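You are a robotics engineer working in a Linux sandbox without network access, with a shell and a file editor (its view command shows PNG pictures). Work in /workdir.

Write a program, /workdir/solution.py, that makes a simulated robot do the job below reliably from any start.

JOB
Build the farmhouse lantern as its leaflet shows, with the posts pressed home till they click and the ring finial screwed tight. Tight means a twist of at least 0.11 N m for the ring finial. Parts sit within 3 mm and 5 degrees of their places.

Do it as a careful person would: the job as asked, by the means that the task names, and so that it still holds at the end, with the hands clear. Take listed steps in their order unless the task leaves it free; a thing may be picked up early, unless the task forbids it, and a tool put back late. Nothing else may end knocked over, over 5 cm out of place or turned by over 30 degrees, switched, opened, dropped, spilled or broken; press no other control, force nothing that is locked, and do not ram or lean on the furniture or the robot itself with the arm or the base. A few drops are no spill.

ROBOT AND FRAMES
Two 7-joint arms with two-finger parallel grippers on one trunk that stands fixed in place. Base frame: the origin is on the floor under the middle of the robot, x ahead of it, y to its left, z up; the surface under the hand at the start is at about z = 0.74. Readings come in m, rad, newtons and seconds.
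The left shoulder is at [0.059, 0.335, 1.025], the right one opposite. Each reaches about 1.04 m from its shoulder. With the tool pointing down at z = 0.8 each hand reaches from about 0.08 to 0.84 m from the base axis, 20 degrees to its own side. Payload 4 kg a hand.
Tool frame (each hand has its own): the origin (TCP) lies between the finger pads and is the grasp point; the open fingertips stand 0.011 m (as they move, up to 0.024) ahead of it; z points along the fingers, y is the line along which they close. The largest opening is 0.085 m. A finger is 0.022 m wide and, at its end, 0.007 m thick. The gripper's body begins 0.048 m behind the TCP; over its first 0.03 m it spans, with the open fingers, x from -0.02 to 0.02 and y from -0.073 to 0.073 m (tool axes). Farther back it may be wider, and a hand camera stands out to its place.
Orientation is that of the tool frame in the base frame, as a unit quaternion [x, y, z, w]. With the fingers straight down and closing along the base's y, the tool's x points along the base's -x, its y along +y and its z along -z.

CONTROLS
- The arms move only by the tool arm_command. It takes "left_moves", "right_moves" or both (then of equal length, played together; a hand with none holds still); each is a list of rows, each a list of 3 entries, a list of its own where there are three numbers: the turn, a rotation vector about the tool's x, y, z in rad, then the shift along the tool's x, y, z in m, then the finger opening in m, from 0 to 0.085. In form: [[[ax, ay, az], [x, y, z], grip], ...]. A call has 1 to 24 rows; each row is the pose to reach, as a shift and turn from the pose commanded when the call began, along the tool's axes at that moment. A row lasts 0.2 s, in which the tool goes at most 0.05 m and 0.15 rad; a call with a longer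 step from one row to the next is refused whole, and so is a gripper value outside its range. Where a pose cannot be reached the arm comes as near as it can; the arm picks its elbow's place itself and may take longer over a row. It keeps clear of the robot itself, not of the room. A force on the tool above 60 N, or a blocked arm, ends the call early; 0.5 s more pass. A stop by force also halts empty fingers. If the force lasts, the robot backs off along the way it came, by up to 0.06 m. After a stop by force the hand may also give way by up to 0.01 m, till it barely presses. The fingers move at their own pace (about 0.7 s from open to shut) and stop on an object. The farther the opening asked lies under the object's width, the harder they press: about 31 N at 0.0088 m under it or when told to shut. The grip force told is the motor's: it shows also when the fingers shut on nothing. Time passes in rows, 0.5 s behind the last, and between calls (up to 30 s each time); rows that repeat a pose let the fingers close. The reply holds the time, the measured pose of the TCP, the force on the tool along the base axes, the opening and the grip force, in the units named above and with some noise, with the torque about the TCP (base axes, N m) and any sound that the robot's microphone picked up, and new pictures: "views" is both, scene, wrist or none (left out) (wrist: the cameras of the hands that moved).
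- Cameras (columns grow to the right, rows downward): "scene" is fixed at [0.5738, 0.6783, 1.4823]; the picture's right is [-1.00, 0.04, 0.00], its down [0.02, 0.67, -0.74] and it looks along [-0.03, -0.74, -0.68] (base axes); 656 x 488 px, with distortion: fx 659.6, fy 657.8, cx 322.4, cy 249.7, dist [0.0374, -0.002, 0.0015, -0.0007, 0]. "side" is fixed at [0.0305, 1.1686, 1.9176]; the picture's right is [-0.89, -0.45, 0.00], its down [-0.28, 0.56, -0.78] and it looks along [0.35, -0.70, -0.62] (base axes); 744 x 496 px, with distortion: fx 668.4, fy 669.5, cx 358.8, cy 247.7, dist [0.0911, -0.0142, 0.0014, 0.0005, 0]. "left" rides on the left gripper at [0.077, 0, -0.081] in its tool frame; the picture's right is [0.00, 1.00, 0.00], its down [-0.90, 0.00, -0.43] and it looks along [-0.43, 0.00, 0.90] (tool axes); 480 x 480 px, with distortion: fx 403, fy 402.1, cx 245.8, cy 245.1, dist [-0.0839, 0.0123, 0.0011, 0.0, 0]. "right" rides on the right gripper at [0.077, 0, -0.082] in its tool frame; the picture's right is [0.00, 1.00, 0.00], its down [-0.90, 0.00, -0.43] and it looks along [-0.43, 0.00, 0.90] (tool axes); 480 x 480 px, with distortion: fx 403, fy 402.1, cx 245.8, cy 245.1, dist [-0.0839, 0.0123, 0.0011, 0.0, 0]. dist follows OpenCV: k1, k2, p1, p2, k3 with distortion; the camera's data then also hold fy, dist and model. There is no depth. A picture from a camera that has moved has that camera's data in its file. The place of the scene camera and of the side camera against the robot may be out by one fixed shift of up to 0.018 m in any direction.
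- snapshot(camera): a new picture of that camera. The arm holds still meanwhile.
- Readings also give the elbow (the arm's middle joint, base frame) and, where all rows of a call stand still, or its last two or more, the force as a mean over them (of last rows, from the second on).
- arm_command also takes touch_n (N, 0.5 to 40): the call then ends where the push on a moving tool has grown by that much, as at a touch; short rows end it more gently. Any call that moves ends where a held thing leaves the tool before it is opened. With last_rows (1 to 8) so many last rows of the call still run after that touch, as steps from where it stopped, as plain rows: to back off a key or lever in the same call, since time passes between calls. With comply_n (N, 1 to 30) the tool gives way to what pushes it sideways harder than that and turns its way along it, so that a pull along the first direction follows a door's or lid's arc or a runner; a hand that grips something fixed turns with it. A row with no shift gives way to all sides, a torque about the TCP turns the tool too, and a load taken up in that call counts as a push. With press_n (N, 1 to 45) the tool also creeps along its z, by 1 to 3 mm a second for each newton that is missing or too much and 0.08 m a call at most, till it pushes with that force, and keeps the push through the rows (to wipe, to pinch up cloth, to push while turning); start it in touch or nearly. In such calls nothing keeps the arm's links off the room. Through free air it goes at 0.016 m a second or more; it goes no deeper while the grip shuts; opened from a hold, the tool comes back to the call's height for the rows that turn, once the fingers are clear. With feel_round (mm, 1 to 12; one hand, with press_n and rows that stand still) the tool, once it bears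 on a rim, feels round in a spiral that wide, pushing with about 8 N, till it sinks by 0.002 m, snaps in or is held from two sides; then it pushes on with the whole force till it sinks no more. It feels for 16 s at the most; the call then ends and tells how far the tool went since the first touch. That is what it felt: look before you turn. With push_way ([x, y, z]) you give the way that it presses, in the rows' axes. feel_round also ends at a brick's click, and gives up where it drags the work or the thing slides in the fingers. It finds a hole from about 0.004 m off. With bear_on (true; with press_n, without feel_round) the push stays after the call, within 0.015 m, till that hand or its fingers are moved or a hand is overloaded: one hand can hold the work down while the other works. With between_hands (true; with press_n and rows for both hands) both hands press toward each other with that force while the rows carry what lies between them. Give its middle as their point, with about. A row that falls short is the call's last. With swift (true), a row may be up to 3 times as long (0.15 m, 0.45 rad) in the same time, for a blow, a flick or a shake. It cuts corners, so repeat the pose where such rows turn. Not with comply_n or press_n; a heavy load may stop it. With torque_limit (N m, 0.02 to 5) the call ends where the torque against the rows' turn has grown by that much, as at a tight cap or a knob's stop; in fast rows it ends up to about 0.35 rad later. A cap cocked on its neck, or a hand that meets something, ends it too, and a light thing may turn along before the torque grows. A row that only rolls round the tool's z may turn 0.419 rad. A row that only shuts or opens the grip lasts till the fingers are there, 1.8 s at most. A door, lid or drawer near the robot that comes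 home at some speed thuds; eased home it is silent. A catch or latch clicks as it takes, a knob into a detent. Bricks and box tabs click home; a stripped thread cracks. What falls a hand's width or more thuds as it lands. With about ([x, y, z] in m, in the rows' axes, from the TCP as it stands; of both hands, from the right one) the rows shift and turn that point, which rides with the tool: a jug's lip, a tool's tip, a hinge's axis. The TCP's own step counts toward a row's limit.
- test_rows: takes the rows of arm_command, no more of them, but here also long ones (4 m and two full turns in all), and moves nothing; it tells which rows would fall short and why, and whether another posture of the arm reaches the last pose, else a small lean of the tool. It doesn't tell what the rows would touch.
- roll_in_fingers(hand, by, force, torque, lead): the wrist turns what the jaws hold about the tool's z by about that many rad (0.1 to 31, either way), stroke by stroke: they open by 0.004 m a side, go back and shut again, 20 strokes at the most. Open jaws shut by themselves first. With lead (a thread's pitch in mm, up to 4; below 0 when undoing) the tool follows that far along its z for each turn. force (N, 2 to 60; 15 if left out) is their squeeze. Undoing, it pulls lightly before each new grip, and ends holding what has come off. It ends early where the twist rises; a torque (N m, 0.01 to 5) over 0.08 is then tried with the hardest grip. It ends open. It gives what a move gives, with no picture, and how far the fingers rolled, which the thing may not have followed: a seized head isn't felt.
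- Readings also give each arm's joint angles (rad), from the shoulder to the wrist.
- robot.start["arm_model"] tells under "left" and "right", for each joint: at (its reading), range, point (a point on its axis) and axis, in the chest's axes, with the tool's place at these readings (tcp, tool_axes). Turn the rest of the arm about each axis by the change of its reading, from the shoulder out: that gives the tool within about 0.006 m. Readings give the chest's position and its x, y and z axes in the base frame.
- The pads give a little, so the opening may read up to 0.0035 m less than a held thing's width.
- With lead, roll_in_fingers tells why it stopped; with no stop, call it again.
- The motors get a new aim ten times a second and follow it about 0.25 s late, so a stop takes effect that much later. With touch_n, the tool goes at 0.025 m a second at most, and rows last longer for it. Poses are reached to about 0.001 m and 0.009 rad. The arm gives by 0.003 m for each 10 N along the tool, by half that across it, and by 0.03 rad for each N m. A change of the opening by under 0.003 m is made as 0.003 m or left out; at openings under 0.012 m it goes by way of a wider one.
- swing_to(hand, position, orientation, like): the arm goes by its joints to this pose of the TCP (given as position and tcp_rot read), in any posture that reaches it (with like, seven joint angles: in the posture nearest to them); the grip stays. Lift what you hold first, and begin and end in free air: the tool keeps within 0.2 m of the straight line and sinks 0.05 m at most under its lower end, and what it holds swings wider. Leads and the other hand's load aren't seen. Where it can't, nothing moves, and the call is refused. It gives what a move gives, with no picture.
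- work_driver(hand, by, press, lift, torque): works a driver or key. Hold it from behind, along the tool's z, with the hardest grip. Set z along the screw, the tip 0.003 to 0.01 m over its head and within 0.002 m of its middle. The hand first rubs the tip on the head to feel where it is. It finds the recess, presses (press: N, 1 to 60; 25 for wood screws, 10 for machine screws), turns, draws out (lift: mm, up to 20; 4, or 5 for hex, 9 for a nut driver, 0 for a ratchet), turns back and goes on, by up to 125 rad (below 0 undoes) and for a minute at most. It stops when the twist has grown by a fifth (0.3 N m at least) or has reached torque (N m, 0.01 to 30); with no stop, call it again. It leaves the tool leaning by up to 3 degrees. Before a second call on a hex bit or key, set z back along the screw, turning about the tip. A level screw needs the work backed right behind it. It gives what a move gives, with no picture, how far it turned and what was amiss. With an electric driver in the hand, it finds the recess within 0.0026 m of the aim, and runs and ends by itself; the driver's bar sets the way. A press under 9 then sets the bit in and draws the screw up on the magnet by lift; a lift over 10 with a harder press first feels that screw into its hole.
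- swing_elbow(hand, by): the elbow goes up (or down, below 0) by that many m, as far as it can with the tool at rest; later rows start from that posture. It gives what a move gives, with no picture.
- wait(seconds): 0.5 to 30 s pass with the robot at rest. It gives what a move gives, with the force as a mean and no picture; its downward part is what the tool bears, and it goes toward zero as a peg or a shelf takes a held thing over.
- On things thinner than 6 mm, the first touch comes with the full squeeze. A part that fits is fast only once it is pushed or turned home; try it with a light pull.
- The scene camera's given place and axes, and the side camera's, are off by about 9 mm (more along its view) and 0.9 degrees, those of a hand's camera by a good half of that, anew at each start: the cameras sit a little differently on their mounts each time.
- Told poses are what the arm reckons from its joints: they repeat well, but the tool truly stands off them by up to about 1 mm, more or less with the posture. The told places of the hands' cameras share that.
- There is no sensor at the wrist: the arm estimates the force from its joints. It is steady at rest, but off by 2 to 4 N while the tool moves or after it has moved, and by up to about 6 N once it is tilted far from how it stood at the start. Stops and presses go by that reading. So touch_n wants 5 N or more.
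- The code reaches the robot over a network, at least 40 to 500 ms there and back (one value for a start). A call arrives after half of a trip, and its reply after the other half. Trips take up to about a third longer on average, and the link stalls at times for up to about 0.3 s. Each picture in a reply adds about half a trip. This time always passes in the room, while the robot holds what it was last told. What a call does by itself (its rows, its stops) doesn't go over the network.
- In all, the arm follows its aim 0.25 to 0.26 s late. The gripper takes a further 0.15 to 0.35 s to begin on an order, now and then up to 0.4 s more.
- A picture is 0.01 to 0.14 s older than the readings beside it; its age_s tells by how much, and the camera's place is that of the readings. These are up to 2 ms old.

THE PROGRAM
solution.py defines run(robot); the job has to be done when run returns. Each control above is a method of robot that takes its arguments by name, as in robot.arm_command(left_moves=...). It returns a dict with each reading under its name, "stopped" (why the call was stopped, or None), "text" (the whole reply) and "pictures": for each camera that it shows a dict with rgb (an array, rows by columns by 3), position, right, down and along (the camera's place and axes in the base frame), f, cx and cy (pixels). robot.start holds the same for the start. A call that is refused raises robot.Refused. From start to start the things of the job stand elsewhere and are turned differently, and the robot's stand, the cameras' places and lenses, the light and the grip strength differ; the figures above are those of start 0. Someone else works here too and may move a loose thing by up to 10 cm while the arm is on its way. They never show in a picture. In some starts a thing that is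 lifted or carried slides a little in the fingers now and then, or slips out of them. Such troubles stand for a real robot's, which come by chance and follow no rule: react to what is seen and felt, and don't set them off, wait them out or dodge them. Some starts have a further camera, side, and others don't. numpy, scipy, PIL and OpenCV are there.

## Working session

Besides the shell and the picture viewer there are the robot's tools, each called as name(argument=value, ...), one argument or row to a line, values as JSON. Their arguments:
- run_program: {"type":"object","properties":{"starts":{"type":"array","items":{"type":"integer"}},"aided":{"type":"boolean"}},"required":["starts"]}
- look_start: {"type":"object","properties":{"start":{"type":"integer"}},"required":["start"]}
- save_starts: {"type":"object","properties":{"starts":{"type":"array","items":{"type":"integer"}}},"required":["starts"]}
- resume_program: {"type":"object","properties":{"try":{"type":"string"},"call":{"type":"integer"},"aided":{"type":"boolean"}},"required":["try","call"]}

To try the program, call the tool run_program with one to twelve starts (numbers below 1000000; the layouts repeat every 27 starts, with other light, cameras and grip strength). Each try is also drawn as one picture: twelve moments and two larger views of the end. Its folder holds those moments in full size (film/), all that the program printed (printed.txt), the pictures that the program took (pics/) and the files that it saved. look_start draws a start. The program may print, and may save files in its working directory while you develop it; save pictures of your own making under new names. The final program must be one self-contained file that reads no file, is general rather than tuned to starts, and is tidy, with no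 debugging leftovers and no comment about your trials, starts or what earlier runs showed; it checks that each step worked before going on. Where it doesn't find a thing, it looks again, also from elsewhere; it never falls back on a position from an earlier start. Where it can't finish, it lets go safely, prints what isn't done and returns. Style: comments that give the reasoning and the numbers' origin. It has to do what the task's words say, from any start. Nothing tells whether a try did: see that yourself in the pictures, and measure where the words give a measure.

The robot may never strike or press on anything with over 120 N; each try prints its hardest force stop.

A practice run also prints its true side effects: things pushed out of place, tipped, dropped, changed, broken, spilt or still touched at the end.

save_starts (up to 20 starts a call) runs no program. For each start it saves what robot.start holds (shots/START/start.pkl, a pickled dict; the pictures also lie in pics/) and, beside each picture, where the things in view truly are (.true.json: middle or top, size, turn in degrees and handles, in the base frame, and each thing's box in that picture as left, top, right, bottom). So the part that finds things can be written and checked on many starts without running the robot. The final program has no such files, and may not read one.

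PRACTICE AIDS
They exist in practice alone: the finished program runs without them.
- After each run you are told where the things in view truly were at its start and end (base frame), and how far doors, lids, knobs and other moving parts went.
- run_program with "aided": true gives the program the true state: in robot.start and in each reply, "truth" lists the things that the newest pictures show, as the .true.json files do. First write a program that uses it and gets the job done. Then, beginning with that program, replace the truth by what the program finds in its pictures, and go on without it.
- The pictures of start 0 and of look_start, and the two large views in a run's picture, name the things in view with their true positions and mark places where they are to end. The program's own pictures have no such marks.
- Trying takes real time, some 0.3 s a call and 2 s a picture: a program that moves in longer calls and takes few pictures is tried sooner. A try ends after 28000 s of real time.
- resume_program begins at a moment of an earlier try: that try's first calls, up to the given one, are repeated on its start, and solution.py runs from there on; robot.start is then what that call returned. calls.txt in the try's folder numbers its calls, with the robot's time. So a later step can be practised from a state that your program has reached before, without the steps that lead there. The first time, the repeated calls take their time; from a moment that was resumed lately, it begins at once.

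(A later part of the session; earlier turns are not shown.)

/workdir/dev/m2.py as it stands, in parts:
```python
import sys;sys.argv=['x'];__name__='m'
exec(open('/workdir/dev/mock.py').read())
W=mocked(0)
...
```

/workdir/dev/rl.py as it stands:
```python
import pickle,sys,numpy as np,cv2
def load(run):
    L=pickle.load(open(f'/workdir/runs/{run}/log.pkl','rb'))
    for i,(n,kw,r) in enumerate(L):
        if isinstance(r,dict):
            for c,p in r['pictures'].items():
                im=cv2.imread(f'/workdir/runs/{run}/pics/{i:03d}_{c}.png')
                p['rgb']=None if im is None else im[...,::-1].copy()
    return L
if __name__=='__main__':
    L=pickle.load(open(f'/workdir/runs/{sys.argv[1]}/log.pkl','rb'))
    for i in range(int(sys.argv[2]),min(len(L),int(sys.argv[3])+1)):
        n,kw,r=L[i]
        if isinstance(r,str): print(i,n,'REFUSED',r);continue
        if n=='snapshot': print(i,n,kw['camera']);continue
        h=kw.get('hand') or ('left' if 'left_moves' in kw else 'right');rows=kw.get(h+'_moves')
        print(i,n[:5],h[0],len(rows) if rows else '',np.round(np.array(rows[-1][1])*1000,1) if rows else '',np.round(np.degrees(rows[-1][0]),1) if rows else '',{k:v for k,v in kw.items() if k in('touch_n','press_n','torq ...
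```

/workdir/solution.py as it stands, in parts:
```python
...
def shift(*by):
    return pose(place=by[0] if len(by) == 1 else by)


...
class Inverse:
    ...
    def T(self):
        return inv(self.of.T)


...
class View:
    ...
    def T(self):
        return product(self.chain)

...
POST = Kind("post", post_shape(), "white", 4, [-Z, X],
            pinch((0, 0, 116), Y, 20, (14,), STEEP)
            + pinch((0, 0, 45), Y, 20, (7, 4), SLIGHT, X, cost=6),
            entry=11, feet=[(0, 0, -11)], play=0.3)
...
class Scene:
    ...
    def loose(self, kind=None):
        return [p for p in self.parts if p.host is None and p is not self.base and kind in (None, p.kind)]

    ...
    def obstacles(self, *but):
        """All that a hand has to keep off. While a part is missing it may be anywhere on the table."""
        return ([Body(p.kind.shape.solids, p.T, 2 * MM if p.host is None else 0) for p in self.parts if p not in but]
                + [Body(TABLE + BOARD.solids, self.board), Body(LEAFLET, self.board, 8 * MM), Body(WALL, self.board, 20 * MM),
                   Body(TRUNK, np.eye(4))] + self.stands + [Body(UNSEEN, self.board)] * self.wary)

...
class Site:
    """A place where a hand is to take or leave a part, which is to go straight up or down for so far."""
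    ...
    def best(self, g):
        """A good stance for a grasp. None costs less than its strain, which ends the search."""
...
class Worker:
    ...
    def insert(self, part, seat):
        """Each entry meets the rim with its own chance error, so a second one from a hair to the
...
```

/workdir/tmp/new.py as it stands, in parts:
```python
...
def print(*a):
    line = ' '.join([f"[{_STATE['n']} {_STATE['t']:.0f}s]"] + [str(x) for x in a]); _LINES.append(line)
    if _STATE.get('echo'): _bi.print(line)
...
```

run_program(
  starts=[0,21,104,105],
  aided=true,
)

```text
start 0: the program ran to its end; ended at 777 s after 479 calls; force stops 0; side effects: none; picture: runs/020_start0/film.png
truly, at the start (base frame, m): candle holder middle [0.534, -0.257, 0.762], turned 81.0 degrees; boxwood candle ring middle [0.68, -0.255, 0.757], turned -90.0 degrees; pillar candle middle [0.789, -0.156, 0.788], turned 70.0 degrees; cross panel middle [0.575, 0.255, 0.813], turned -90.0 degrees; cross panel middle [0.64, 0.255, 0.813], turned -90.0 degrees; cross panel middle [0.705, 0.255, 0.813], turned -90.0 degrees; cross panel middle [0.77, 0.255, 0.813], turned -90.0 degrees; top frame middle [0.833, -0.427, 0.757], turned 83.0 degrees; lantern roof middle [0.561, -0.389, 0.79], turned 15.0 degrees; roof disc middle [0.555, 0.053, 0.762], turned -90.0 degrees; corner post middle [0.575, 0.125, 0.83], turned -90.0 degrees; corner post middle [0.64, 0.125, 0.83], turned -90.0 degrees; corner post middle [0.705, 0.125, 0.83], turned -90.0 degrees; corner post middle [0.77, 0.125, 0.83], turned -90.0 degrees; ring finial middle [0.659, -0.176, 0.756], turned -23.0 degrees; lantern base middle [0.66, -0.065, 0.761], turned -90.0 degrees
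truly, at the end (base frame, m): candle holder middle [0.661, -0.064, 0.774], turned 96.0 degrees; boxwood candle ring middle [0.662, -0.067, 0.781], turned -79.0 degrees; pillar candle middle [0.662, -0.064, 0.804], turned 84.0 degrees; cross panel middle [0.712, -0.065, 0.837], turned -90.0 degrees; cross panel middle [0.66, -0.014, 0.837], turned 0.0 degrees; cross panel middle [0.661, -0.117, 0.837], turned 0.0 degrees; cross panel middle [0.608, -0.066, 0.837], turned -89.0 degrees; top frame middle [0.661, -0.065, 0.909], turned 90.0 degrees; lantern roof middle [0.661, -0.065, 0.949], turned 0.0 degrees; roof disc middle [0.662, -0.064, 0.978], turned -135.0 degrees; corner post middle [0.608, -0.013, 0.838], turned -90.0 degrees; corner post middle [0.608, -0.117, 0.838], turned -90.0 degrees; corner post middle [0.712, -0.013, 0.838], turned -90.0 degrees; corner post middle [0.712, -0.117, 0.838], turned -90.0 degrees; ring finial middle [0.659, -0.176, 0.756], turned -23.0 degrees; lantern base middle [0.66, -0.065, 0.761], turned -90.0 degrees
mishaps 1 | [479 777s] done: disc

start 21: the program ran to its end; ended at 716 s after 446 calls; force stops 0; side effects: none; picture: runs/020_start21/film.png
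truly, at the start (base frame, m): candle holder middle [0.52, -0.205, 0.762], turned -90.0 degrees; boxwood candle ring middle [0.652, -0.201, 0.757], turned -96.0 degrees; pillar candle middle [0.758, -0.207, 0.788], turned 4.0 degrees; cross panel middle [0.525, 0.305, 0.813], turned -90.0 degrees; cross panel middle [0.59, 0.305, 0.813], turned -90.0 degrees; cross panel middle [0.655, 0.305, 0.813], turned -90.0 degrees; cross panel middle [0.72, 0.305, 0.813], turned -90.0 degrees; top frame middle [0.743, -0.419, 0.759], turned -161.0 degrees; lantern roof middle [0.497, -0.375, 0.79], turned -155.0 degrees; roof disc middle [0.505, 0.103, 0.762], turned -90.0 degrees; corner post middle [0.525, 0.175, 0.83], turned -90.0 degrees; corner post middle [0.59, 0.175, 0.83], turned -90.0 degrees; corner post middle [0.655, 0.175, 0.83], turned -90.0 degrees; corner post middle [0.72, 0.175, 0.83], turned -90.0 degrees; ring finial middle [0.5, -0.133, 0.776], turned -90.0 degrees; lantern base middle [0.61, -0.015, 0.761], turned -90.0 degrees
truly, at the end (base frame, m): candle holder middle [0.611, -0.015, 0.774], turned -79.0 degrees; boxwood candle ring middle [0.609, -0.015, 0.781], turned -78.0 degrees; pillar candle middle [0.611, -0.015, 0.804], turned 19.0 degrees; cross panel middle [0.558, -0.016, 0.837], turned -89.0 degrees; cross panel middle [0.61, 0.036, 0.837], turned 0.0 degrees; cross panel middle [0.61, -0.067, 0.837], turned 0.0 degrees; cross panel middle [0.662, -0.016, 0.837], turned -90.0 degrees; top frame middle [0.61, -0.015, 0.909], turned -180.0 degrees; lantern roof middle [0.609, -0.015, 0.949], turned 180.0 degrees; roof disc middle [0.609, -0.016, 0.978], turned -120.0 degrees; corner post middle [0.558, 0.037, 0.838], turned -90.0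 degrees; corner post middle [0.662, 0.037, 0.838], turned -89.0 degrees; corner post middle [0.662, -0.067, 0.838], turned -89.0 degrees; corner post middle [0.558, -0.067, 0.838], turned -90.0 degrees; ring finial middle [0.5, -0.133, 0.776], turned -90.0 degrees; lantern base middle [0.61, -0.015, 0.761], turned -90.0 degrees
mishaps 0 | [446 715s] done: disc

start 104: the program ran to its end; ended at 431 s after 208 calls; force stops 0; side effects: none; picture: runs/020_start104/film.png
truly, at the start (base frame, m): candle holder middle [0.57, -0.255, 0.762], turned -90.0 degrees; boxwood candle ring middle [0.68, -0.255, 0.757], turned -90.0 degrees; pillar candle middle [0.795, -0.188, 0.788], turned 97.0 degrees; cross panel middle [0.575, 0.255, 0.813], turned -90.0 degrees; cross panel middle [0.64, 0.255, 0.813], turned -90.0 degrees; cross panel middle [0.705, 0.255, 0.813], turned -90.0 degrees; cross panel middle [0.77, 0.255, 0.813], turned -90.0 degrees; top frame middle [0.823, -0.42, 0.759], turned 145.0 degrees; lantern roof middle [0.571, -0.449, 0.79], turned 50.0 degrees; roof disc middle [0.555, 0.053, 0.762], turned -90.0 degrees; corner post middle [0.575, 0.125, 0.83], turned -90.0 degrees; corner post middle [0.64, 0.125, 0.83], turned -90.0 degrees; corner post middle [0.705, 0.125, 0.83], turned -90.0 degrees; corner post middle [0.77, 0.125, 0.83], turned -90.0 degrees; ring finial middle [0.507, -0.135, 0.753], turned -19.0 degrees; lantern base middle [0.66, -0.065, 0.761], turned -90.0 degrees
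truly, at the end (base frame, m): candle holder middle [0.665, -0.07, 0.774], turned -69.0 degrees; boxwood candle ring middle [0.666, -0.071, 0.781], turned -69.0 degrees; pillar candle middle [0.665, -0.07, 0.804], turned 118.0 degrees; cross panel middle [0.575, 0.255, 0.813], turned -90.0 degrees; cross panel middle [0.64, 0.255, 0.813], turned -90.0 degrees; cross panel middle [0.705, 0.255, 0.813], turned -90.0 degrees; cross panel middle [0.77, 0.255, 0.813], turned -90.0 degrees; top frame middle [0.823, -0.42, 0.759], turned 145.0 degrees; lantern roof middle [0.571, -0.449, 0.79], turned 50.0 degrees; roof disc middle [0.555, 0.053, 0.762], turned -90.0 degrees; corner post middle [0.721, -0.117, 0.838], turned -87.0 degrees; corner post middle [0.64, 0.125, 0.83], turned -90.0 degrees; corner post middle [0.712, -0.013, 0.838], turned -85.0 degrees; corner post middle [0.77, 0.125, 0.83], turned -90.0 degrees; ring finial middle [0.507, -0.135, 0.753], turned -19.0 degrees; lantern base middle [0.665, -0.07, 0.761], turned -85.0 degrees
mishaps 9 | [208 431s] Not done: post 3 and the steps after it.

start 105: the program ran to its end; ended at 877 s after 468 calls; force stops 0; side effects: none; picture: runs/020_start105/film.png
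truly, at the start (base frame, m): candle holder middle [0.496, -0.183, 0.762], turned -90.0 degrees; boxwood candle ring middle [0.612, -0.12, 0.757], turned -136.0 degrees; pillar candle middle [0.747, -0.083, 0.788], turned -150.0 degrees; cross panel middle [0.525, 0.355, 0.813], turned -90.0 degrees; cross panel middle [0.59, 0.355, 0.813], turned -90.0 degrees; cross panel middle [0.655, 0.355, 0.813], turned -90.0 degrees; cross panel middle [0.72, 0.355, 0.813], turned -90.0 degrees; top frame middle [0.685, -0.299, 0.763], turned -172.0 degrees; lantern roof middle [0.502, -0.327, 0.79], turned -62.0 degrees; roof disc middle [0.505, 0.153, 0.762], turned -90.0 degrees; corner post middle [0.525, 0.225, 0.83], turned -90.0 degrees; corner post middle [0.59, 0.225, 0.83], turned -90.0 degrees; corner post middle [0.655, 0.225, 0.83], turned -90.0 degrees; corner post middle [0.72, 0.225, 0.83], turned -90.0 degrees; ring finial middle [0.487, -0.034, 0.756], turned -62.0 degrees; lantern base middle [0.61, 0.035, 0.761], turned -90.0 degrees
truly, at the end (base frame, m): candle holder middle [0.61, 0.036, 0.774], turned -74.0 degrees; boxwood candle ring middle [0.61, 0.037, 0.781], turned -103.0 degrees; pillar candle middle [0.61, 0.036, 0.804], turned -133.0 degrees; cross panel middle [0.662, 0.035, 0.837], turned -90.0 degrees; cross panel middle [0.61, 0.087, 0.837], turned -180.0 degrees; cross panel middle [0.61, -0.017, 0.837], turned -180.0 degrees; cross panel middle [0.558, 0.035, 0.837], turned 90.0 degrees; top frame middle [0.609, 0.035, 0.909], turned -180.0 degrees; lantern roof middle [0.609, 0.035, 0.949], turned -90.0 degrees; roof disc middle [0.609, 0.035, 0.978], turned -119.0 degrees; corner post middle [0.662, 0.087, 0.838], turned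 -89.0 degrees; corner post middle [0.662, -0.017, 0.838], turned -90.0 degrees; corner post middle [0.558, 0.087, 0.838], turned -89.0 degrees; corner post middle [0.558, -0.017, 0.838], turned -89.0 degrees; ring finial middle [0.487, -0.034, 0.756], turned -62.0 degrees; lantern base middle [0.61, 0.035, 0.761], turned -90.0 degrees
mishaps 0 | [468 875s] done: disc
```

```bash
cd /workdir; cut -c1-230 runs/020_start104/log.txt | sed -n 1,140p
```

```text
[6 21s]      seek base 1 4.4s vs truth [-8.4  7.1  3.9] tilt 0.1/0
[19 66s]      calibrate 1.00 vs truth [-0.5 -0.  -0.2] tilt 0.0/0 yaw 0.07
[19 66s]      seek top frame 1 1.8s vs truth [-0.6  0.2 -1.9] tilt 7.8/8
[19 66s]      seek roof 1 1.5s vs truth [-0.2 -0.2 -0.1] tilt 0.0/0
[19 66s]      seek wreath 1 0.6s vs truth [-1.2  0.4  0.3] tilt 0.0/0
[19 66s]      seek candle 0 1.1s 
[19 66s]      seek panel 4 4.4s vs truth [-0.6  0.1  0.2] tilt 0.0/0; vs truth [-0.6  0.   0.1] tilt 0.1/0; vs truth [-0.8 -0.1 -0. ] tilt 0.0/0; vs truth [-0.9  0.3  0.2] tilt 0.1/0
[19 66s]      seek post 4 3.2s vs truth [-0.3  0.2 -0.8] tilt 0.1/0; vs truth [-0.4  0.  -0.8] tilt 0.0/0; vs truth [-0.3 -0.  -1.2] tilt 0.1/0; vs truth [-0.9 -5.3 -5.1] tilt 2.1/0
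[19 66s]      seek candle holder 1 0.7s vs truth [-0.4 -0.3 -0.4] tilt 0.0/0
[19 66s]      seek disc 1 1.2s vs truth [-0.8 -0.4 -0.5] tilt 0.0/0
[19 66s]      seek ring finial 1 2.0s vs truth [-0.8  0.5  0. ] tilt 107.4/106
[26 97s]      seek candle 1 2.0s vs truth [ 0.1  0.2 -1.1] tilt 0.0/0
[26 97s] done: finding the parts
[28 104s]      approach right take lean 0 cam 14 at [ 0.57 -0.26  0.79] | leave lean 0 cam 30 at [ 0.66 -0.07  0.8 ]
[28 104s]      viewpoint left lean 25 cam 0 at [0.65 0.18 1.09] 0.1s
[29 104s]      refine candle holder edges 0.93 colour [0.83 1.  ] moved [-0.   -0.01 -0.99 -0.37 -0.08 -0.11] vs truth [-0.7 -0.4 -0.5] tilt 0.0/0
[31 107s]      refine candle holder edges 0.91 colour [0.83 1.  ] moved [-0.    0.    0.07  0.63  0.09  0.51] vs truth [-0.1 -0.2  0.1] tilt 0.0/0
[33 110s]      refine candle holder edges 0.80 colour [0.84 1.  ] moved [ 0.03  0.02 -1.71  0.49 -0.14  0.11] vs truth [ 0.4 -0.2  0.2] tilt 0.1/0
[35 115s]      take width 53.8 in hand [ 0.   -0.19  0.    0.58  0.    0.44]
[39 119s]      measure candle holder agree 0.72 lantern 0.98 own [-0.13 -0.29 -0.   -0.1   0.56 -0.05] base [ 0.04  0.04 -0.04  0.82  0.14 -0.4 ] 0.1s
[39 119s]      align feet [-0.26 -0.46 39.19] turn [-0.42  0.49 -0.  ] vs truth [ 0.1 -0.2 -0.4] tilt 0.6/0
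[45 125s]      measure candle holder agree 0.62 lantern 0.98 own [ 0.05  0.68  0.02  0.39  0.01 -0.63] base [-0.02  0.05 -0.01 -0.23 -0.25  0.11] 0.1s
[45 125s]      align feet [ 0.61  0.49 16.82] turn [ 0.34 -0.67 -0.  ] vs truth [0.6 0.2 0.4] tilt 0.7/0
[49 133s]      arm_command right stopped in row 7 (right hand): the force on the to  F [-0.7, 0.9, -0.2]
[49 133s]      sink True feet [0.26 0.15 1.11] turn [-0.18  0.06  0.  ]
[53 136s]      measure candle holder agree 0.90 lantern 0.98 own [ 0.07  0.18 -0.23 -0.08  0.03  0.4 ] base [ 0.01 -0.   -0.01  0.15  0.26  0.58] 0.1s
[53 136s] done: candle holder
[55 143s]      approach right take lean 0 cam -15 at [ 0.67 -0.29  0.78] | leave lean 0 cam 0 at [ 0.66 -0.1   0.81]
[55 143s]      viewpoint left lean 75 cam -20 at [ 0.57 -0.04  0.82] 0.2s
[58 153s]      refine wreath edges 0.56 colour [0.88 0.97] moved [-0.   -0.02 -0.   -0.53  0.07  0.3 ] vs truth [-0.7  0.2  0.6] tilt 0.0/0
[60 156s]      refine wreath edges 0.54 colour [0.82 0.9 ] moved [ 0.02  0.02 -0.   -0.68  2.07 -0.97] vs truth [-0.6 -2.  -0.3] tilt 0.0/0
[62 159s]      refine wreath edges 0.47 colour [0.75 0.69] moved [ 3.71 -1.2   0.   -0.34  0.42  0.11] vs truth [-0.1 -2.  -0.3] tilt 3.9/0
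[65 164s]      take width 16.0 in hand [ 0.   -0.    0.   -0.57  0.   -0.09]
[68 176s]      viewpoint left lean 75 cam -20 at [ 0.57 -0.04  0.82] 0.2s
[72 187s]      measure wreath agree 0.40 lantern 0.95 own [ 0.12  0.55  0.07  1.08  0.13 -0.25] base [-0.02 -0.05  0.05 -0.44 -0.34 -0.21] 0.1s
[72 187s]      align feet [ 1.05 -0.88 44.81] turn [ 0.   0.5 -0. ] vs truth [0.5 0.9 0.7] tilt 0.4/2
[78 194s]      measure wreath agree 0.42 lantern 0.94 own [ 0.2   0.28 -0.01 -0.11  0.01  0.18] base [-0.01 -0.03 -0.01  0.02  0.3  -0.31] 0.1s
[78 194s]      align feet [ 0.05  0.23 19.64] turn [-0.32  0.18  0.  ] vs truth [0.6 1.2 0.2] tilt 0.3/2
[81 199s]      sink True feet [-0.06 -0.19 12.74] turn [ 0.14  0.18 -0.  ]
[85 203s]      measure wreath agree 0.46 lantern 0.84 own [-1.11  2.32 -0.   -0.67  0.7  -0.31] base [-0.03  0.03  0.   -0.08 -0.22  0.78] 0.1s
[85 203s] done: wreath
[87 208s]      approach right take lean 14 cam 15 at [ 0.79 -0.19  0.82] | leave lean 14 cam 30 at [ 0.66 -0.07  0.83]
[87 208s]      viewpoint left lean 55 cam -60 at [0.58 0.06 0.98] 0.1s
[89 215s]      refine candle edges 0.87 colour [0.92 1.  ] moved [-0.02  0.09  0.77  0.19  0.11  0.28] vs truth [-0.1 -0.  -0.8] tilt 0.1/0
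[91 218s]      refine candle edges 0.91 colour [0.9 1. ] moved [ 0.01  0.03  4.29 -0.36  0.11  0.25] vs truth [ 0.2 -0.  -0.5] tilt 0.1/0
[93 221s]      refine candle edges 0.85 colour [0.81 0.78] moved [-0.05 -0.02  0.02  0.19  0.09  0.09] vs truth [ 0.1 -0.2 -0.4] tilt 0.1/0
[95 226s]      take width 46.4 in hand [ 0.    0.19  0.    0.36  0.   -0.16]
[99 229s]      measure candle agree 0.76 lantern 0.88 own [ 0.37 -0.35  0.11  0.32  0.74 -0.29] base [ 0.03 -0.03  0.02  0.2  -0.09 -0.04] 0.1s
[99 229s]      align feet [ 0.45 -0.18 48.78] turn [-0.45 -0.2   0.  ] vs truth [ 0.6 -0.6 -0.4] tilt 0.5/1
[105 236s]      measure candle agree 0.83 lantern 0.92 own [-0.02 -0.48  0.05  0.65  0.01 -1.26] base [ 0.    0.01 -0.01 -0.05 -0.04 -0.83] 0.1s
[105 236s]      align feet [-0.19 -0.54 28.38] turn [ 0.12 -0.57 -0.  ] vs truth [ 0.  -0.6  0.4] tilt 0.6/0
[109 244s]      arm_command right stopped in row 6 (right hand): the force on the to  F [0.5, -1.0, 0.2]
[109 244s]      sink False feet [0.5  0.51 2.6 ] turn [0.04 0.05 0.  ]
[114 253s]      arm_command right stopped in row 6 (right hand): the force on the to  F [-0.8, 0.8, 0.4]
[114 253s]      sink True feet [0.36 0.07 2.39] turn [ 0.01 -0.07  0.  ]
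[118 257s]      measure candle agree 0.93 lantern 0.91 own [-0.3   0.61 -0.51  0.6   1.9   0.03] base [-0.01  0.    0.01 -0.11  0.19  0.5 ] 0.1s
[118 257s] done: candle
[120 267s]      approach left take lean 14 cam 0 at [0.7  0.13 0.89] | leave lean 14 cam 0 at [ 0.71 -0.01  0.9 ]
[120 267s]      viewpoint right lean 75 cam 60 at [ 0.63 -0.15  0.86] 0.3s
[124 277s]      refine post edges 0.93 colour [0.71 0.97] moved [-0.12  0.08 -0.26 -0.02 -0.3  -0.11] vs truth [-0.4  0.1 -1.3] tilt 0.0/0
[126 280s]      refine post edges 0.93 colour [0.73 0.92] moved [ 0.02 -0.05  0.13  0.19 -0.64 -0.02] vs truth [-0.5  0.8 -1.3] tilt 0.1/0
[128 283s]      refine post edges 0.93 colour [0.77 0.82] moved [ 0.06  0.01 -0.38 -0.02  0.89  0.04] vs truth [-0.5 -0.  -1.3] tilt 0.1/0
[130 287s]      take width 19.8 in hand [0.   0.25 0.   0.09 0.   0.52]
[133 290s]      measure post agree 0.91 lantern 0.98 own [-0.19 -0.07  0.6   0.59  0.11 -0.49] base [ 0.04  0.01  0.02 -0.06 -0.17 -1.67] 0.1s
[133 290s]      slides [-0.19 -0.07  0.6   1.06  0.11 -2.43] 0.1s
[133 290s]      measure post agree 0.91 lantern 0.98 own [-0.03 -0.02  0.14 -0.37 -0.01  1.81] base [ 0.04  0.01  0.02 -0.04 -0.1  -1.53] 0.1s
[133 290s]      align feet [ 1.25  0.15 48.97] turn [-0.03  0.14 -0.59] vs truth [-0.3 -0.1 -1.7] tilt 0.1/0
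[139 297s]      measure post agree 0.95 lantern 0.97 own [ 0.04  0.09 -0.02 -0.2  -0.04  0.26] base [-0.01 -0.01  0.01  0.11  0.28  1.1 ] 0.1s
[139 297s]      align feet [ 0.04 -0.19 13.77] turn [ 0.1   0.22 -0.13] vs truth [-0.5  0.1 -1.8] tilt 0.2/0
[143 304s]      arm_command left stopped in row 7 (left hand): the force on the too  F [-1.0, 0.8, 1.6]
[143 304s]      sink True feet [-0.95  0.05  0.75] turn [-0.13 -0.24 -0.1 ]
[147 309s]      measure post agree 0.91 lantern 0.98 own [ 0.14 -0.14  0.03  0.49  0.45  1.34] base [ 0.04  0.03 -0.   -0.34  0.34  0.33] 0.1s
[147 309s] done: post 1
[151 319s]      arm_command left stopped in row 8 (left hand): the force on the too  F [0.1, -0.2, 1.6]
[152 321s]      arm_command left  ['heard: snap'] F [-3.0, 2.1, 25.0]
[153 323s] done: pressing post 1 home
[156 331s]      approach left take lean 22 cam 2 at [0.57 0.12 0.89] | leave lean 22 cam 0 at [ 0.71 -0.12  0.9 ]
[156 331s]      viewpoint right lean 75 cam 40 at [ 0.59 -0.22  0.86] 0.2s
[158 333s]      refine post edges 0.84 colour [0.71 1.  ] moved [-2.01  0.47 -1.15 -1.32 -7.35  4.07] vs truth [-0.2 -0.  -1.3] tilt 0.1/0
[160 336s]      refine post edges 0.92 colour [0.77 1.  ] moved [-0.02  0.05 -0.51  0.04 -0.3  -0.14] vs truth [-0.3  0.3 -1.4] tilt 0.0/0
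[162 339s]      refine post edges 0.94 colour [0.75 1.  ] moved [-0.01 -0.06  0.81  0.09  0.13  0.28] vs truth [-0.3  0.1 -1.1] tilt 0.1/0
[164 343s]      take width 19.8 in hand [ 0.   -0.21  0.    0.1   0.    0.15]
[168 350s]      measure post agree 0.85 lantern 0.94 own [ 0.38  0.04 -0.4   1.03  0.19 -1.29] base [-0.02  0.04 -0.04  0.01  0.1  -0.45] 0.1s
[168 350s]      align feet [-0.11  0.69 49.45] turn [-0.12 -0.16  0.68] vs truth [-0.3  0.  -0.4] tilt 0.3/0
[174 357s]      measure post agree 0.87 lantern 0.94 own [ 0.03  0.1  -0.09 -0.07  0.01  0.13] base [-0.02 -0.04  0.04  0.35 -0.45  0.03] 0.1s
[174 357s]      align feet [-0.29  0.45 14.72] turn [-0.11 -0.1  -0.33] vs truth [ 0.8 -0.6 -1. ] tilt 0.2/0
[178 365s]      arm_command left stopped in row 7 (left hand): the force on the too  F [1.1, -0.1, 0.8]
[178 365s]      sink True feet [0.62 0.23 2.16] turn [-0.13  0.37  0.15]
[182 369s]      measure post agree 0.86 lantern 0.95 own [-0.54  0.58  0.15 -1.65 -1.14  1.34] base [ 0.02  0.02 -0.03 -0.76 -0.25  0.8 ] 0.2s
[182 369s] done: post 2
[186 380s]      arm_command left stopped in row 8 (left hand): the force on the too  F [-0.1, 0.3, 0.2]
[188 386s]      arm_command left stopped in row 8 (left hand): the arm was blocked   F [-2.0, 1.6, 2.0]
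[188 386s] pressing post 2 home: stopped in row 8 (left hand): the arm was blocked (hand on something outside); the commanded pose is now the measured one
[192 395s]      arm_command left stopped in row 9 (left hand): the force on the too  F [-1.3, 0.7, 1.7]
[194 400s]      arm_command left stopped in row 8 (left hand): the arm was blocked;  F [-1.3, 1.5, 3.4]
[194 400s] pressing post 2 home: stopped in row 8 (left hand): the arm was blocked; the commanded pose is now the measured one
[201 414s] pressing post 2 home: arm_command was refused: row 1 steps farther than a row can; nothing moved
[206 427s]      arm_command left  ['heard: snap'] F [-2.8, 2.9, 24.1]
[207 429s] done: pressing post 2 home
[207 429s] post 3: no post lies where a hand can take it
[208 431s] post 3: no post lies where a hand can take it
[208 431s] post 3: no post lies where a hand can take it
[208 431s] post 3: no post lies where a hand can take it
[208 431s] post 3: no post lies where a hand can take it
[208 431s] post 3: no post lies where a hand can take it
[208 431s] Not done: post 3 and the steps after it.
```

View /workdir/runs/020_start104/film.png

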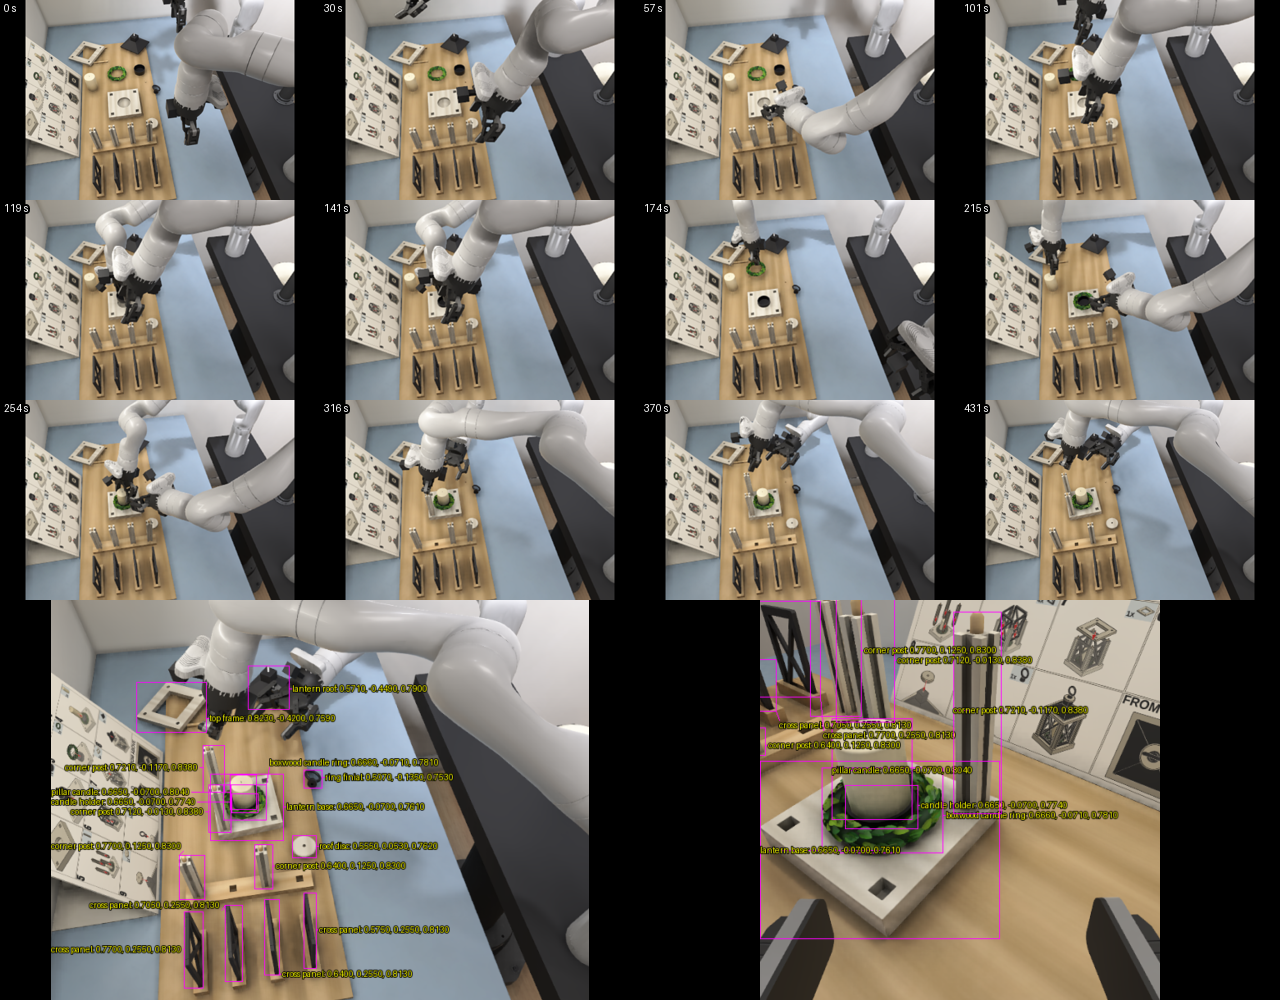

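```bash
cd /workdir; python3 dev/rl.py 020_start104 183 208 | cut -c1-250; python3 - <<'E'
import pickle
L=pickle.load(open('/workdir/runs/020_start104/log.pkl','rb'))
for i in (187,188,194,200): print(i,L[i][2]['text'][:420].replace('\n',' | '),L[i][2]['left_joint angles'],'\n')
E
```

```text
183 arm_c l 1 [0. 0. 0.] [0. 0. 0.]  372.1 [0.6811, -0.1168, 0.9642] [0.981, -0.003, 0.194, 0.001] F [-1.1, 1.2, -0.6] M [-0.11, -0.26, -0.13] 0.0 
184 swing l     375.0 [0.7045, -0.1123, 0.971] [0.949, -0.256, 0.175, 0.048] F [0.6, 0.3, 0.2] M [0.13, 0.13, -0.09] 0.0 
185 arm_c l 7 [-11.4   0.4  29.8] [ 0.2  0.1 -0.2] {'touch_n': 6} 377.3 [0.7043, -0.1128, 0.9387] [0.95, -0.252, 0.176, 0.047] F [0.1, -0.2, -0.2] M [0.27, -0.04, -0.12] 0.0 
186 arm_c l 8 [-2.8 -0.   7.2] [-0.  -0.   0.1] {'touch_n': 6} 380.0 [0.7048, -0.1132, 0.9373] [0.95, -0.252, 0.18, 0.048] F [-0.1, 0.3, 0.2] M [0.2, -0.02, -0.12] 0.0 STOP
187 arm_c l 8 [0. 0. 0.] [0. 0. 0.] {'press_n': 26} 382.5 [0.7081, -0.1146, 0.9238] [0.947, -0.252, 0.193, 0.048] F [-1.3, 2.0, 19.6] M [0.09, -0.41, -0.08] 0.0 
188 arm_c l 8 [0. 0. 0.] [0. 0. 0.] {'press_n': 38} 385.5 [0.712, -0.1161, 0.9234] [0.943, -0.251, 0.213, 0.051] F [-2.0, 1.6, 2.0] M [0.18, -0.22, -0.04] 0.0 STOP
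189 arm_c l 6 [  0.   0. -48.] [0. 0. 0.]  387.6 [0.6947, -0.1067, 0.9645] [0.944, -0.251, 0.21, 0.051] F [0.0, 1.1, -1.4] M [0.02, -0.02, -0.1] 0.0 
190 swing l     389.5 [0.7042, -0.1128, 0.9705] [0.949, -0.256, 0.177, 0.048] F [-0.9, 0.1, 0.9] M [0.15, -0.01, 0.11] 0.0 
191 arm_c l 7 [-11.3  -0.2  29.3] [ 0.1 -0.1 -0.2] {'touch_n': 6} 391.8 [0.7039, -0.1126, 0.9397] [0.95, -0.252, 0.177, 0.047] F [-0.2, 1.0, 0.2] M [0.01, -0.03, -0.09] 0.0 
192 arm_c l 9 [-2.8 -0.1  7.8] [-0.  -0.1  0.1] {'touch_n': 6} 394.6 [0.7052, -0.1129, 0.9374] [0.95, -0.252, 0.18, 0.049] F [-1.3, 0.7, 1.7] M [0.03, -0.08, -0.06] 0.0 STOP
193 arm_c l 8 [0. 0. 0.] [0. 0. 0.] {'press_n': 26} 397.1 [0.7079, -0.1142, 0.9258] [0.947, -0.251, 0.193, 0.049] F [-2.2, 1.6, 24.1] M [0.1, -0.33, -0.06] 0.0 
194 arm_c l 8 [0. 0. 0.] [0. 0. 0.] {'press_n': 38} 400.0 [0.7116, -0.1147, 0.9261] [0.944, -0.25, 0.208, 0.051] F [-1.3, 1.5, 3.4] M [0.11, 0.01, -0.2] 0.0 STOP
195 arm_c l 6 [  0.  -0. -48.] [0. 0. 0.]  402.1 [0.6942, -0.1054, 0.968] [0.945, -0.25, 0.206, 0.052] F [-0.4, 1.1, -0.9] M [0.0, -0.21, -0.15] 0.0 
196 swing l     404.0 [0.7044, -0.1124, 0.9703] [0.949, -0.255, 0.177, 0.05] F [0.0, 0.9, 0.6] M [0.03, -0.07, -0.04] 0.0 
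197 arm_c l 7 [-11.2   0.2  29.1] [ 0.3 -0.2 -0. ] {'touch_n': 6} 406.4 [0.7036, -0.113, 0.94] [0.949, -0.256, 0.178, 0.045] F [0.0, 0.6, 0.6] M [0.06, 0.02, -0.11] 0.0 
198 arm_c l 9 [-2.8 -0.3  7.9] [-0.1 -0.1 -0.1] {'touch_n': 6} 409.1 [0.7051, -0.1128, 0.9372] [0.951, -0.251, 0.177, 0.046] F [-0.3, 0.2, 5.3] M [0.05, -0.16, 0.01] 0.0 
199 arm_c l 8 [0. 0. 0.] [0. 0. 0.] {'press_n': 26} 411.5 [0.7077, -0.1146, 0.9266] [0.948, -0.25, 0.19, 0.048] F [-2.1, 3.2, 23.1] M [0.06, -0.23, 0.01] 0.0 
200 arm_c l 8 [0. 0. 0.] [0. 0. 0.] {'press_n': 38} 414.0 [0.7034, -0.1129, 0.8687] [0.951, -0.251, 0.174, 0.045] F [-0.7, -0.5, 1.0] M [0.23, 0.01, -0.02] 0.0 
201 arm_command REFUSED row 1 steps farther than a row can; nothing moved
202 arm_c l 12 [  0.   0. -96.] [0. 0. 0.]  417.7 [0.6733, -0.0955, 0.9575] [0.951, -0.251, 0.174, 0.045] F [-0.4, 0.9, -0.9] M [0.05, -0.15, -0.09] 0.0 
203 swing l     419.6 [0.7042, -0.113, 0.9707] [0.949, -0.256, 0.177, 0.045] F [-0.9, 0.0, 1.5] M [0.23, -0.08, 0.05] 0.0 
204 arm_c l 7 [-11.4  -0.2  29.4] [-0.2 -0.  -0.2] {'touch_n': 6} 421.9 [0.7041, -0.1127, 0.9396] [0.95, -0.254, 0.174, 0.05] F [0.5, 1.1, 1.2] M [0.03, 0.13, -0.1] 0.0 
205 arm_c l 9 [-2.9 -0.1  7.7] [0.2 0.1 0.1] {'touch_n': 6} 424.6 [0.7053, -0.1126, 0.935] [0.95, -0.254, 0.177, 0.051] F [-0.7, 0.8, 4.4] M [0.07, -0.17, -0.05] 0.0 
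206 arm_c l 8 [0. 0. 0.] [0. 0. 0.] {'press_n': 26} 427.0 [0.7079, -0.1149, 0.9331] [0.946, -0.254, 0.196, 0.053] F [-2.8, 2.9, 24.1] M [-0.17, -0.47, -0.05] 0.0 
207 arm_c l 5 [ 11.2  -0.1 -36.6] [ 0.1 -2.4 -0. ]  428.9 [0.702, -0.1107, 0.9436] [0.953, -0.255, 0.157, 0.043] F [0.8, 1.6, 0.0] M [-0.1, -0.07, -0.25] 0.0 
208 arm_c l 3 [ -0.   0. -24.] [0. 0. 0.]  430.6 [0.6954, -0.1071, 0.9656] [0.953, -0.255, 0.157, 0.043] F [0.4, 1.3, 0.3] M [-0.06, 0.1, -0.11] 0.0 
187 t: 382.5 | left_position: [0.7081, -0.1146, 0.9238] | left_tcp_rot: [0.947, -0.252, 0.193, 0.048] | left_force: [-1.3, 2.0, 19.6] | left_mean force: [-1.01, 1.11, 13.38] | left_moment: [0.09, -0.41, -0.08] | left_opening: 0.0 | left_gripper_force: 26.5 | left_joint angles: [0.62, 1.004, 0.009, 0.703, 0.044, 1.037, -0.112] | left_elbow: [0.352, 0.128, 1.251] | right_position: [0.5883, -0.2153, 0.8557] | right_tcp_rot: [0.745, 0.272, 0.572, [0.62, 1.004, 0.009, 0.703, 0.044, 1.037, -0.112] 

188 t: 385.5 | left_position: [0.712, -0.1161, 0.9234] | left_tcp_rot: [0.943, -0.251, 0.213, 0.051] | left_force: [-2.0, 1.6, 2.0] | left_mean force: [-0.47, 1.3, 31.86] | left_moment: [0.18, -0.22, -0.04] | left_opening: 0.0 | left_gripper_force: 26.3 | left_joint angles: [0.623, 0.981, 0.014, 0.77, 0.051, 0.955, -0.119] | left_elbow: [0.3471, 0.1299, 1.259] | right_position: [0.5886, -0.2154, 0.8555] | right_tcp_rot: [0.745, 0.272, 0.572,  [0.623, 0.981, 0.014, 0.77, 0.051, 0.955, -0.119] 

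194 t: 400.0 | left_position: [0.7116, -0.1147, 0.9261] | left_tcp_rot: [0.944, -0.25, 0.208, 0.051] | left_force: [-1.3, 1.5, 3.4] | left_mean force: [-2.0, 2.76, 33.83] | left_moment: [0.11, 0.01, -0.2] | left_opening: 0.0 | left_gripper_force: 25.9 | left_joint angles: [0.62, 0.983, 0.01, 0.75, 0.047, 0.981, -0.113] | left_elbow: [0.348, 0.1309, 1.2579] | right_position: [0.5887, -0.2155, 0.8554] | right_tcp_rot: [0.745, 0.272, 0.572, -0.2 [0.62, 0.983, 0.01, 0.75, 0.047, 0.981, -0.113] 

200 t: 414.0 | left_position: [0.7034, -0.1129, 0.8687] | left_tcp_rot: [0.951, -0.251, 0.174, 0.045] | left_force: [-0.7, -0.5, 1.0] | left_mean force: [-1.57, 1.47, 14.1] | left_moment: [0.23, 0.01, -0.02] | left_opening: 0.0 | left_gripper_force: 26.1 | left_joint angles: [0.616, 1.056, 0.003, 0.75, 0.04, 0.974, -0.115] | left_elbow: [0.362, 0.1227, 1.2319] | right_position: [0.5887, -0.2154, 0.8554] | right_tcp_rot: [0.745, 0.272, 0.572,  [0.616, 1.056, 0.003, 0.75, 0.04, 0.974, -0.115] 
```

```bash
cd /workdir; ls runs/020_start104 | head; cat > dev/replay.py <<'E'
"""replay(run, upto): runs that try's own code on its logged replies; returns its globals and the builder."""
import sys,os,pickle,numpy as np
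sys.path.insert(0,'/workdir/dev')
from rl import load
class Done(BaseException): pass
class Tape:
    class Refused(Exception): pass
    def __init__(s,L,upto): s.L=L;s.i=0;s.upto=upto;s.start=L[0][2]
    def __getattr__(s,name):
        def f(**kw):
            s.i+=1
            if s.i>s.upto or s.i>=len(s.L): raise Done()
            n,k,r=s.L[s.i]
            if n!=name: print('DIVERGED at',s.i,n,name);raise Done()
            if isinstance(r,str): raise s.Refused(r)
            return r
        return f
def replay(run,upto=10**9,code=None,echo=False):
    G={};src=code or f'/workdir/runs/{run}/solution.py'
    exec(compile(open(src).read(),src,'exec'),G)
    G['_STATE'].update(offline=True,echo=echo);made=[]
    old=G['Worker'].__init__
    def init(s,r): made.append(s);old(s,r)
    G['Worker'].__init__=init
    try: G['run'](Tape(load(run),upto))
    except Done: pass
    return G,made[0]
E
cat > tmp/t.py <<'E'
import sys;sys.path.insert(0,'dev')
from replay import *
import os
G,W=replay('020_start104',207,code=None if os.path.exists('runs/020_start104/solution.py') else 'solution.py');globals().update(G)
sc=W.scene
print(sc.wary,[ (p.kind.name,np.round(p.T[:3,3],3),p.host is not None) for p in sc.parts if p.kind is POST])
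goal=sc.base.T@shift(-0.052,0.052,0)
for h in W.hands:
    e=Site(h,POST,POST.grasps,goal,0.014,sc.obstacles())
    print(h.name,[bool(e.best(g)) for g in range(14)])
    for p in sc.loose(POST):
        o=Site(h,POST,POST.grasps,p.T,0.02,sc.obstacles(p));print([bool(o.best(g)) for g in range(14)])
E
OMP_NUM_THREADS=1 python3 tmp/t.py
```

```text
calls.txt
film
film.png
log.pkl
log.txt
pics
printed.txt
solution.py
t104/solution.py", line 350, in __init__
    self.size = np.array(picture["rgb"].shape[1::-1])
                         ^^^^^^^^^^^^^^^^^^^^
AttributeError: 'NoneType' object has no attribute 'shape'
[ WARN:0@0.489] global loadsave.cpp:275 findDecoder imread_('/workdir/runs/020_start104/pics/002_right.png'): can't open/read file: check file path/integrity
[ WARN:0@0.490] global loadsave.cpp:275 findDecoder imread_('/workdir/runs/020_start104/pics/004_right.png'): can't open/read file: check file path/integrity
[ WARN:0@0.490] global loadsave.cpp:275 findDecoder imread_('/workdir/runs/020_start104/pics/006_left.png'): can't open/read file: check file path/integrity
[ WARN:0@0.490] global loadsave.cpp:275 findDecoder imread_('/workdir/runs/020_start104/pics/009_right.png'): can't open/read file: check file path/integrity
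[ WARN:0@0.498] global loadsave.cpp:275 findDecoder imread_('/workdir/runs/020_start104/pics/015_left.png'): can't open/read file: check file path/integrity
[ WARN:0@0.498] global loadsave.cpp:275 findDecoder imread_('/workdir/runs/020_start104/pics/019_left.png'): can't open/read file: check file path/integrity
[ WARN:0@0.498] global loadsave.cpp:275 findDecoder imread_('/workdir/runs/020_start104/pics/021_right.png'): can't open/read file: check file path/integrity
[ WARN:0@0.498] global loadsave.cpp:275 findDecoder imread_('/workdir/runs/020_start104/pics/024_right.png'): can't open/read file: check file path/integrity
[ WARN:0@0.515] global loadsave.cpp:275 findDecoder imread_('/workdir/runs/020_start104/pics/031_right.png'): can't open/read file: check file path/integrity
[ WARN:0@0.523] global loadsave.cpp:275 findDecoder imread_('/workdir/runs/020_start104/pics/038_right.png'): can't open/read file: check file path/integrity
[ WARN:0@0.523] global loadsave.cpp:275 findDecoder imread_('/workdir/runs/020_start104/pics/039_left.png'): can't open/read file: check file path/integrity
[ WARN:0@0.531] global loadsave.cpp:275 findDecoder imread_('/workdir/runs/020_start104/pics/045_left.png'): can't open/read file: check file path/integrity
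[ WARN:0@0.531] global loadsave.cpp:275 findDecoder imread_('/workdir/runs/020_start104/pics/052_right.png'): can't open/read file: check file path/integrity
[ WARN:0@0.531] global loadsave.cpp:275 findDecoder imread_('/workdir/runs/020_start104/pics/053_left.png'): can't open/read file: check file path/integrity
[ WARN:0@0.531] global loadsave.cpp:275 findDecoder imread_('/workdir/runs/020_start104/pics/058_right.png'): can't open/read file: check file path/integrity
[ WARN:0@0.531] global loadsave.cpp:275 findDecoder imread_('/workdir/runs/020_start104/pics/060_right.png'): can't open/read file: check file path/integrity
[ WARN:0@0.531] global loadsave.cpp:275 findDecoder imread_('/workdir/runs/020_start104/pics/062_right.png'): can't open/read file: check file path/integrity
[ WARN:0@0.531] global loadsave.cpp:275 findDecoder imread_('/workdir/runs/020_start104/pics/071_right.png'): can't open/read file: check file path/integrity
[ WARN:0@0.531] global loadsave.cpp:275 findDecoder imread_('/workdir/runs/020_start104/pics/072_left.png'): can't open/read file: check file path/integrity
[ WARN:0@0.540] global loadsave.cpp:275 findDecoder imread_('/workdir/runs/020_start104/pics/078_left.png'): can't open/read file: check file path/integrity
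[ WARN:0@0.540] global loadsave.cpp:275 findDecoder imread_('/workdir/runs/020_start104/pics/084_right.png'): can't open/read file: check file path/integrity
[ WARN:0@0.540] global loadsave.cpp:275 findDecoder imread_('/workdir/runs/020_start104/pics/085_left.png'): can't open/read file: check file path/integrity
[ WARN:0@0.540] global loadsave.cpp:275 findDecoder imread_('/workdir/runs/020_start104/pics/089_right.png'): can't open/read file: check file path/integrity
[ WARN:0@0.548] global loadsave.cpp:275 findDecoder imread_('/workdir/runs/020_start104/pics/093_right.png'): can't open/read file: check file path/integrity
[ WARN:0@0.548] global loadsave.cpp:275 findDecoder imread_('/workdir/runs/020_start104/pics/098_right.png'): can't open/read file: check file path/integrity
[ WARN:0@0.548] global loadsave.cpp:275 findDecoder imread_('/workdir/runs/020_start104/pics/099_left.png'): can't open/read file: check file path/integrity
[ WARN:0@0.548] global loadsave.cpp:275 findDecoder imread_('/workdir/runs/020_start104/pics/104_right.png'): can't open/read file: check file path/integrity
[ WARN:0@0.548] global loadsave.cpp:275 findDecoder imread_('/workdir/runs/020_start104/pics/105_left.png'): can't open/read file: check file path/integrity
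[ WARN:0@0.548] global loadsave.cpp:275 findDecoder imread_('/workdir/runs/020_start104/pics/117_right.png'): can't open/read file: check file path/integrity
[ WARN:0@0.548] global loadsave.cpp:275 findDecoder imread_('/workdir/runs/020_start104/pics/118_left.png'): can't open/read file: check file path/integrity
[ WARN:0@0.548] global loadsave.cpp:275 findDecoder imread_('/workdir/runs/020_start104/pics/124_left.png'): can't open/read file: check file path/integrity
[ WARN:0@0.548] global loadsave.cpp:275 findDecoder imread_('/workdir/runs/020_start104/pics/126_left.png'): can't open/read file: check file path/integrity
[ WARN:0@0.556] global loadsave.cpp:275 findDecoder imread_('/workdir/runs/020_start104/pics/132_left.png'): can't open/read file: check file path/integrity
[ WARN:0@0.556] global loadsave.cpp:275 findDecoder imread_('/workdir/runs/020_start104/pics/133_right.png'): can't open/read file: check file path/integrity
[ WARN:0@0.556] global loadsave.cpp:275 findDecoder imread_('/workdir/runs/020_start104/pics/138_left.png'): can't open/read file: check file path/integrity
[ WARN:0@0.557] global loadsave.cpp:275 findDecoder imread_('/workdir/runs/020_start104/pics/139_right.png'): can't open/read file: check file path/integrity
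[ WARN:0@0.557] global loadsave.cpp:275 findDecoder imread_('/workdir/runs/020_start104/pics/146_left.png'): can't open/read file: check file path/integrity
[ WARN:0@0.557] global loadsave.cpp:275 findDecoder imread_('/workdir/runs/020_start104/pics/147_right.png'): can't open/read file: check file path/integrity
[ WARN:0@0.557] global loadsave.cpp:275 findDecoder imread_('/workdir/runs/020_start104/pics/158_left.png'): can't open/read file: check file path/integrity
[ WARN:0@0.557] global loadsave.cpp:275 findDecoder imread_('/workdir/runs/020_start104/pics/160_left.png'): can't open/read file: check file path/integrity
[ WARN:0@0.557] global loadsave.cpp:275 findDecoder imread_('/workdir/runs/020_start104/pics/162_left.png'): can't open/read file: check file path/integrity
[ WARN:0@0.557] global loadsave.cpp:275 findDecoder imread_('/workdir/runs/020_start104/pics/167_left.png'): can't open/read file: check file path/integrity
[ WARN:0@0.557] global loadsave.cpp:275 findDecoder imread_('/workdir/runs/020_start104/pics/168_right.png'): can't open/read file: check file path/integrity
[ WARN:0@0.557] global loadsave.cpp:275 findDecoder imread_('/workdir/runs/020_start104/pics/173_left.png'): can't open/read file: check file path/integrity
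[ WARN:0@0.557] global loadsave.cpp:275 findDecoder imread_('/workdir/runs/020_start104/pics/174_right.png'): can't open/read file: check file path/integrity
[ WARN:0@0.557] global loadsave.cpp:275 findDecoder imread_('/workdir/runs/020_start104/pics/181_left.png'): can't open/read file: check file path/integrity
[ WARN:0@0.557] global loadsave.cpp:275 findDecoder imread_('/workdir/runs/020_start104/pics/182_right.png'): can't open/read file: check file path/integrity
Traceback (most recent call last):
  File "/workdir/tmp/t.py", line 7, in <module>
    goal=sc.base.T@shift(-0.052,0.052,0)
         ^^^^^^^^^
AttributeError: 'NoneType' object has no attribute 'T'
```

```bash
cd /workdir; ls runs/020_start104/pics | grep png | tr '\n' ' '; ls runs/020_start0/pics | grep -c png; du -sh runs; df -h . | tail -1
```

```text
000_left.png 000_right.png 000_scene.png 000_side.png 003_right.png 005_right.png 008_left.png 012_right.png 016_right.png 020_left.png 026_left.png 029_right.png 033_right.png 035_left.png 039_right.png 042_right.png 044_right.png 050_right.png 052_left.png 057_right.png 058_left.png 067_right.png 068_left.png 075_right.png 077_right.png 079_right.png 091_right.png 092_left.png 097_right.png 098_left.png 105_right.png 106_left.png 111_right.png 113_right.png 115_right.png 121_right.png 122_left.png 127_right.png 128_left.png 142_right.png 143_left.png 150_left.png 152_left.png 155_left.png 159_left.png 160_right.png 165_left.png 166_right.png 174_left.png 175_right.png 188_left.png 190_left.png 192_left.png 197_left.png 198_right.png 204_left.png 205_right.png 212_left.png 214_right.png 144
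675M	runs
/dev/vda        252G  2.3G   79G   3% /
```

```bash
cd /workdir; python3 - <<'E'
s=open('dev/rl.py').read()
a=s.index('    for i,(n,kw,r) in enumerate(L):');b=s.index('    return L')
s=s[:a]+"""    import glob
    files={c:iter(sorted(glob.glob(f'/workdir/runs/{run}/pics/*_{c}.png'),key=lambda f:int(f.split('/')[-1].split('_')[0]))) for c in ('left','right','scene','side')}
    for i,(n,kw,r) in enumerate(L):
        if isinstance(r,dict):
            for c,p in r['pictures'].items():
                p['rgb']=cv2.imread(next(files[c]))[...,::-1].copy()
"""+s[b:]
open('dev/rl.py','w').write(s)
E
OMP_NUM_THREADS=1 python3 tmp/t.py 2>&1 | tail -12 | cut -c1-400
```

```text
(no output)
```

```bash
cd /workdir; python3 - <<'E'
s=open('dev/replay.py').read()
s=s.replace("    return G,made[0]","    return {k:v for k,v in G.items() if k not in('print','__builtins__')},made[0]")
open('dev/replay.py','w').write(s)
E
OMP_NUM_THREADS=1 python3 tmp/t.py 2>&1 | tail -12 | cut -c1-400
```

```text
False [('post', array([0.64, 0.12, 0.76]), False), ('post', array([0.64, 0.12, 0.76]), False), ('post', array([ 0.71, -0.01,  0.77]), True), ('post', array([ 0.71, -0.12,  0.77]), True)]
left [True, True, True, True, True, True, True, True, True, True, True, True, True, True]
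[False, False, False, False, False, False, False, False, False, False, False, False, False, False]
[False, False, False, False, False, False, False, False, False, False, False, False, False, False]
right [True, True, True, True, True, True, True, True, True, True, True, True, True, True]
[False, False, False, False, False, False, False, False, False, False, False, False, False, False]
[False, False, False, False, False, False, False, False, False, False, False, False, False, False]
```

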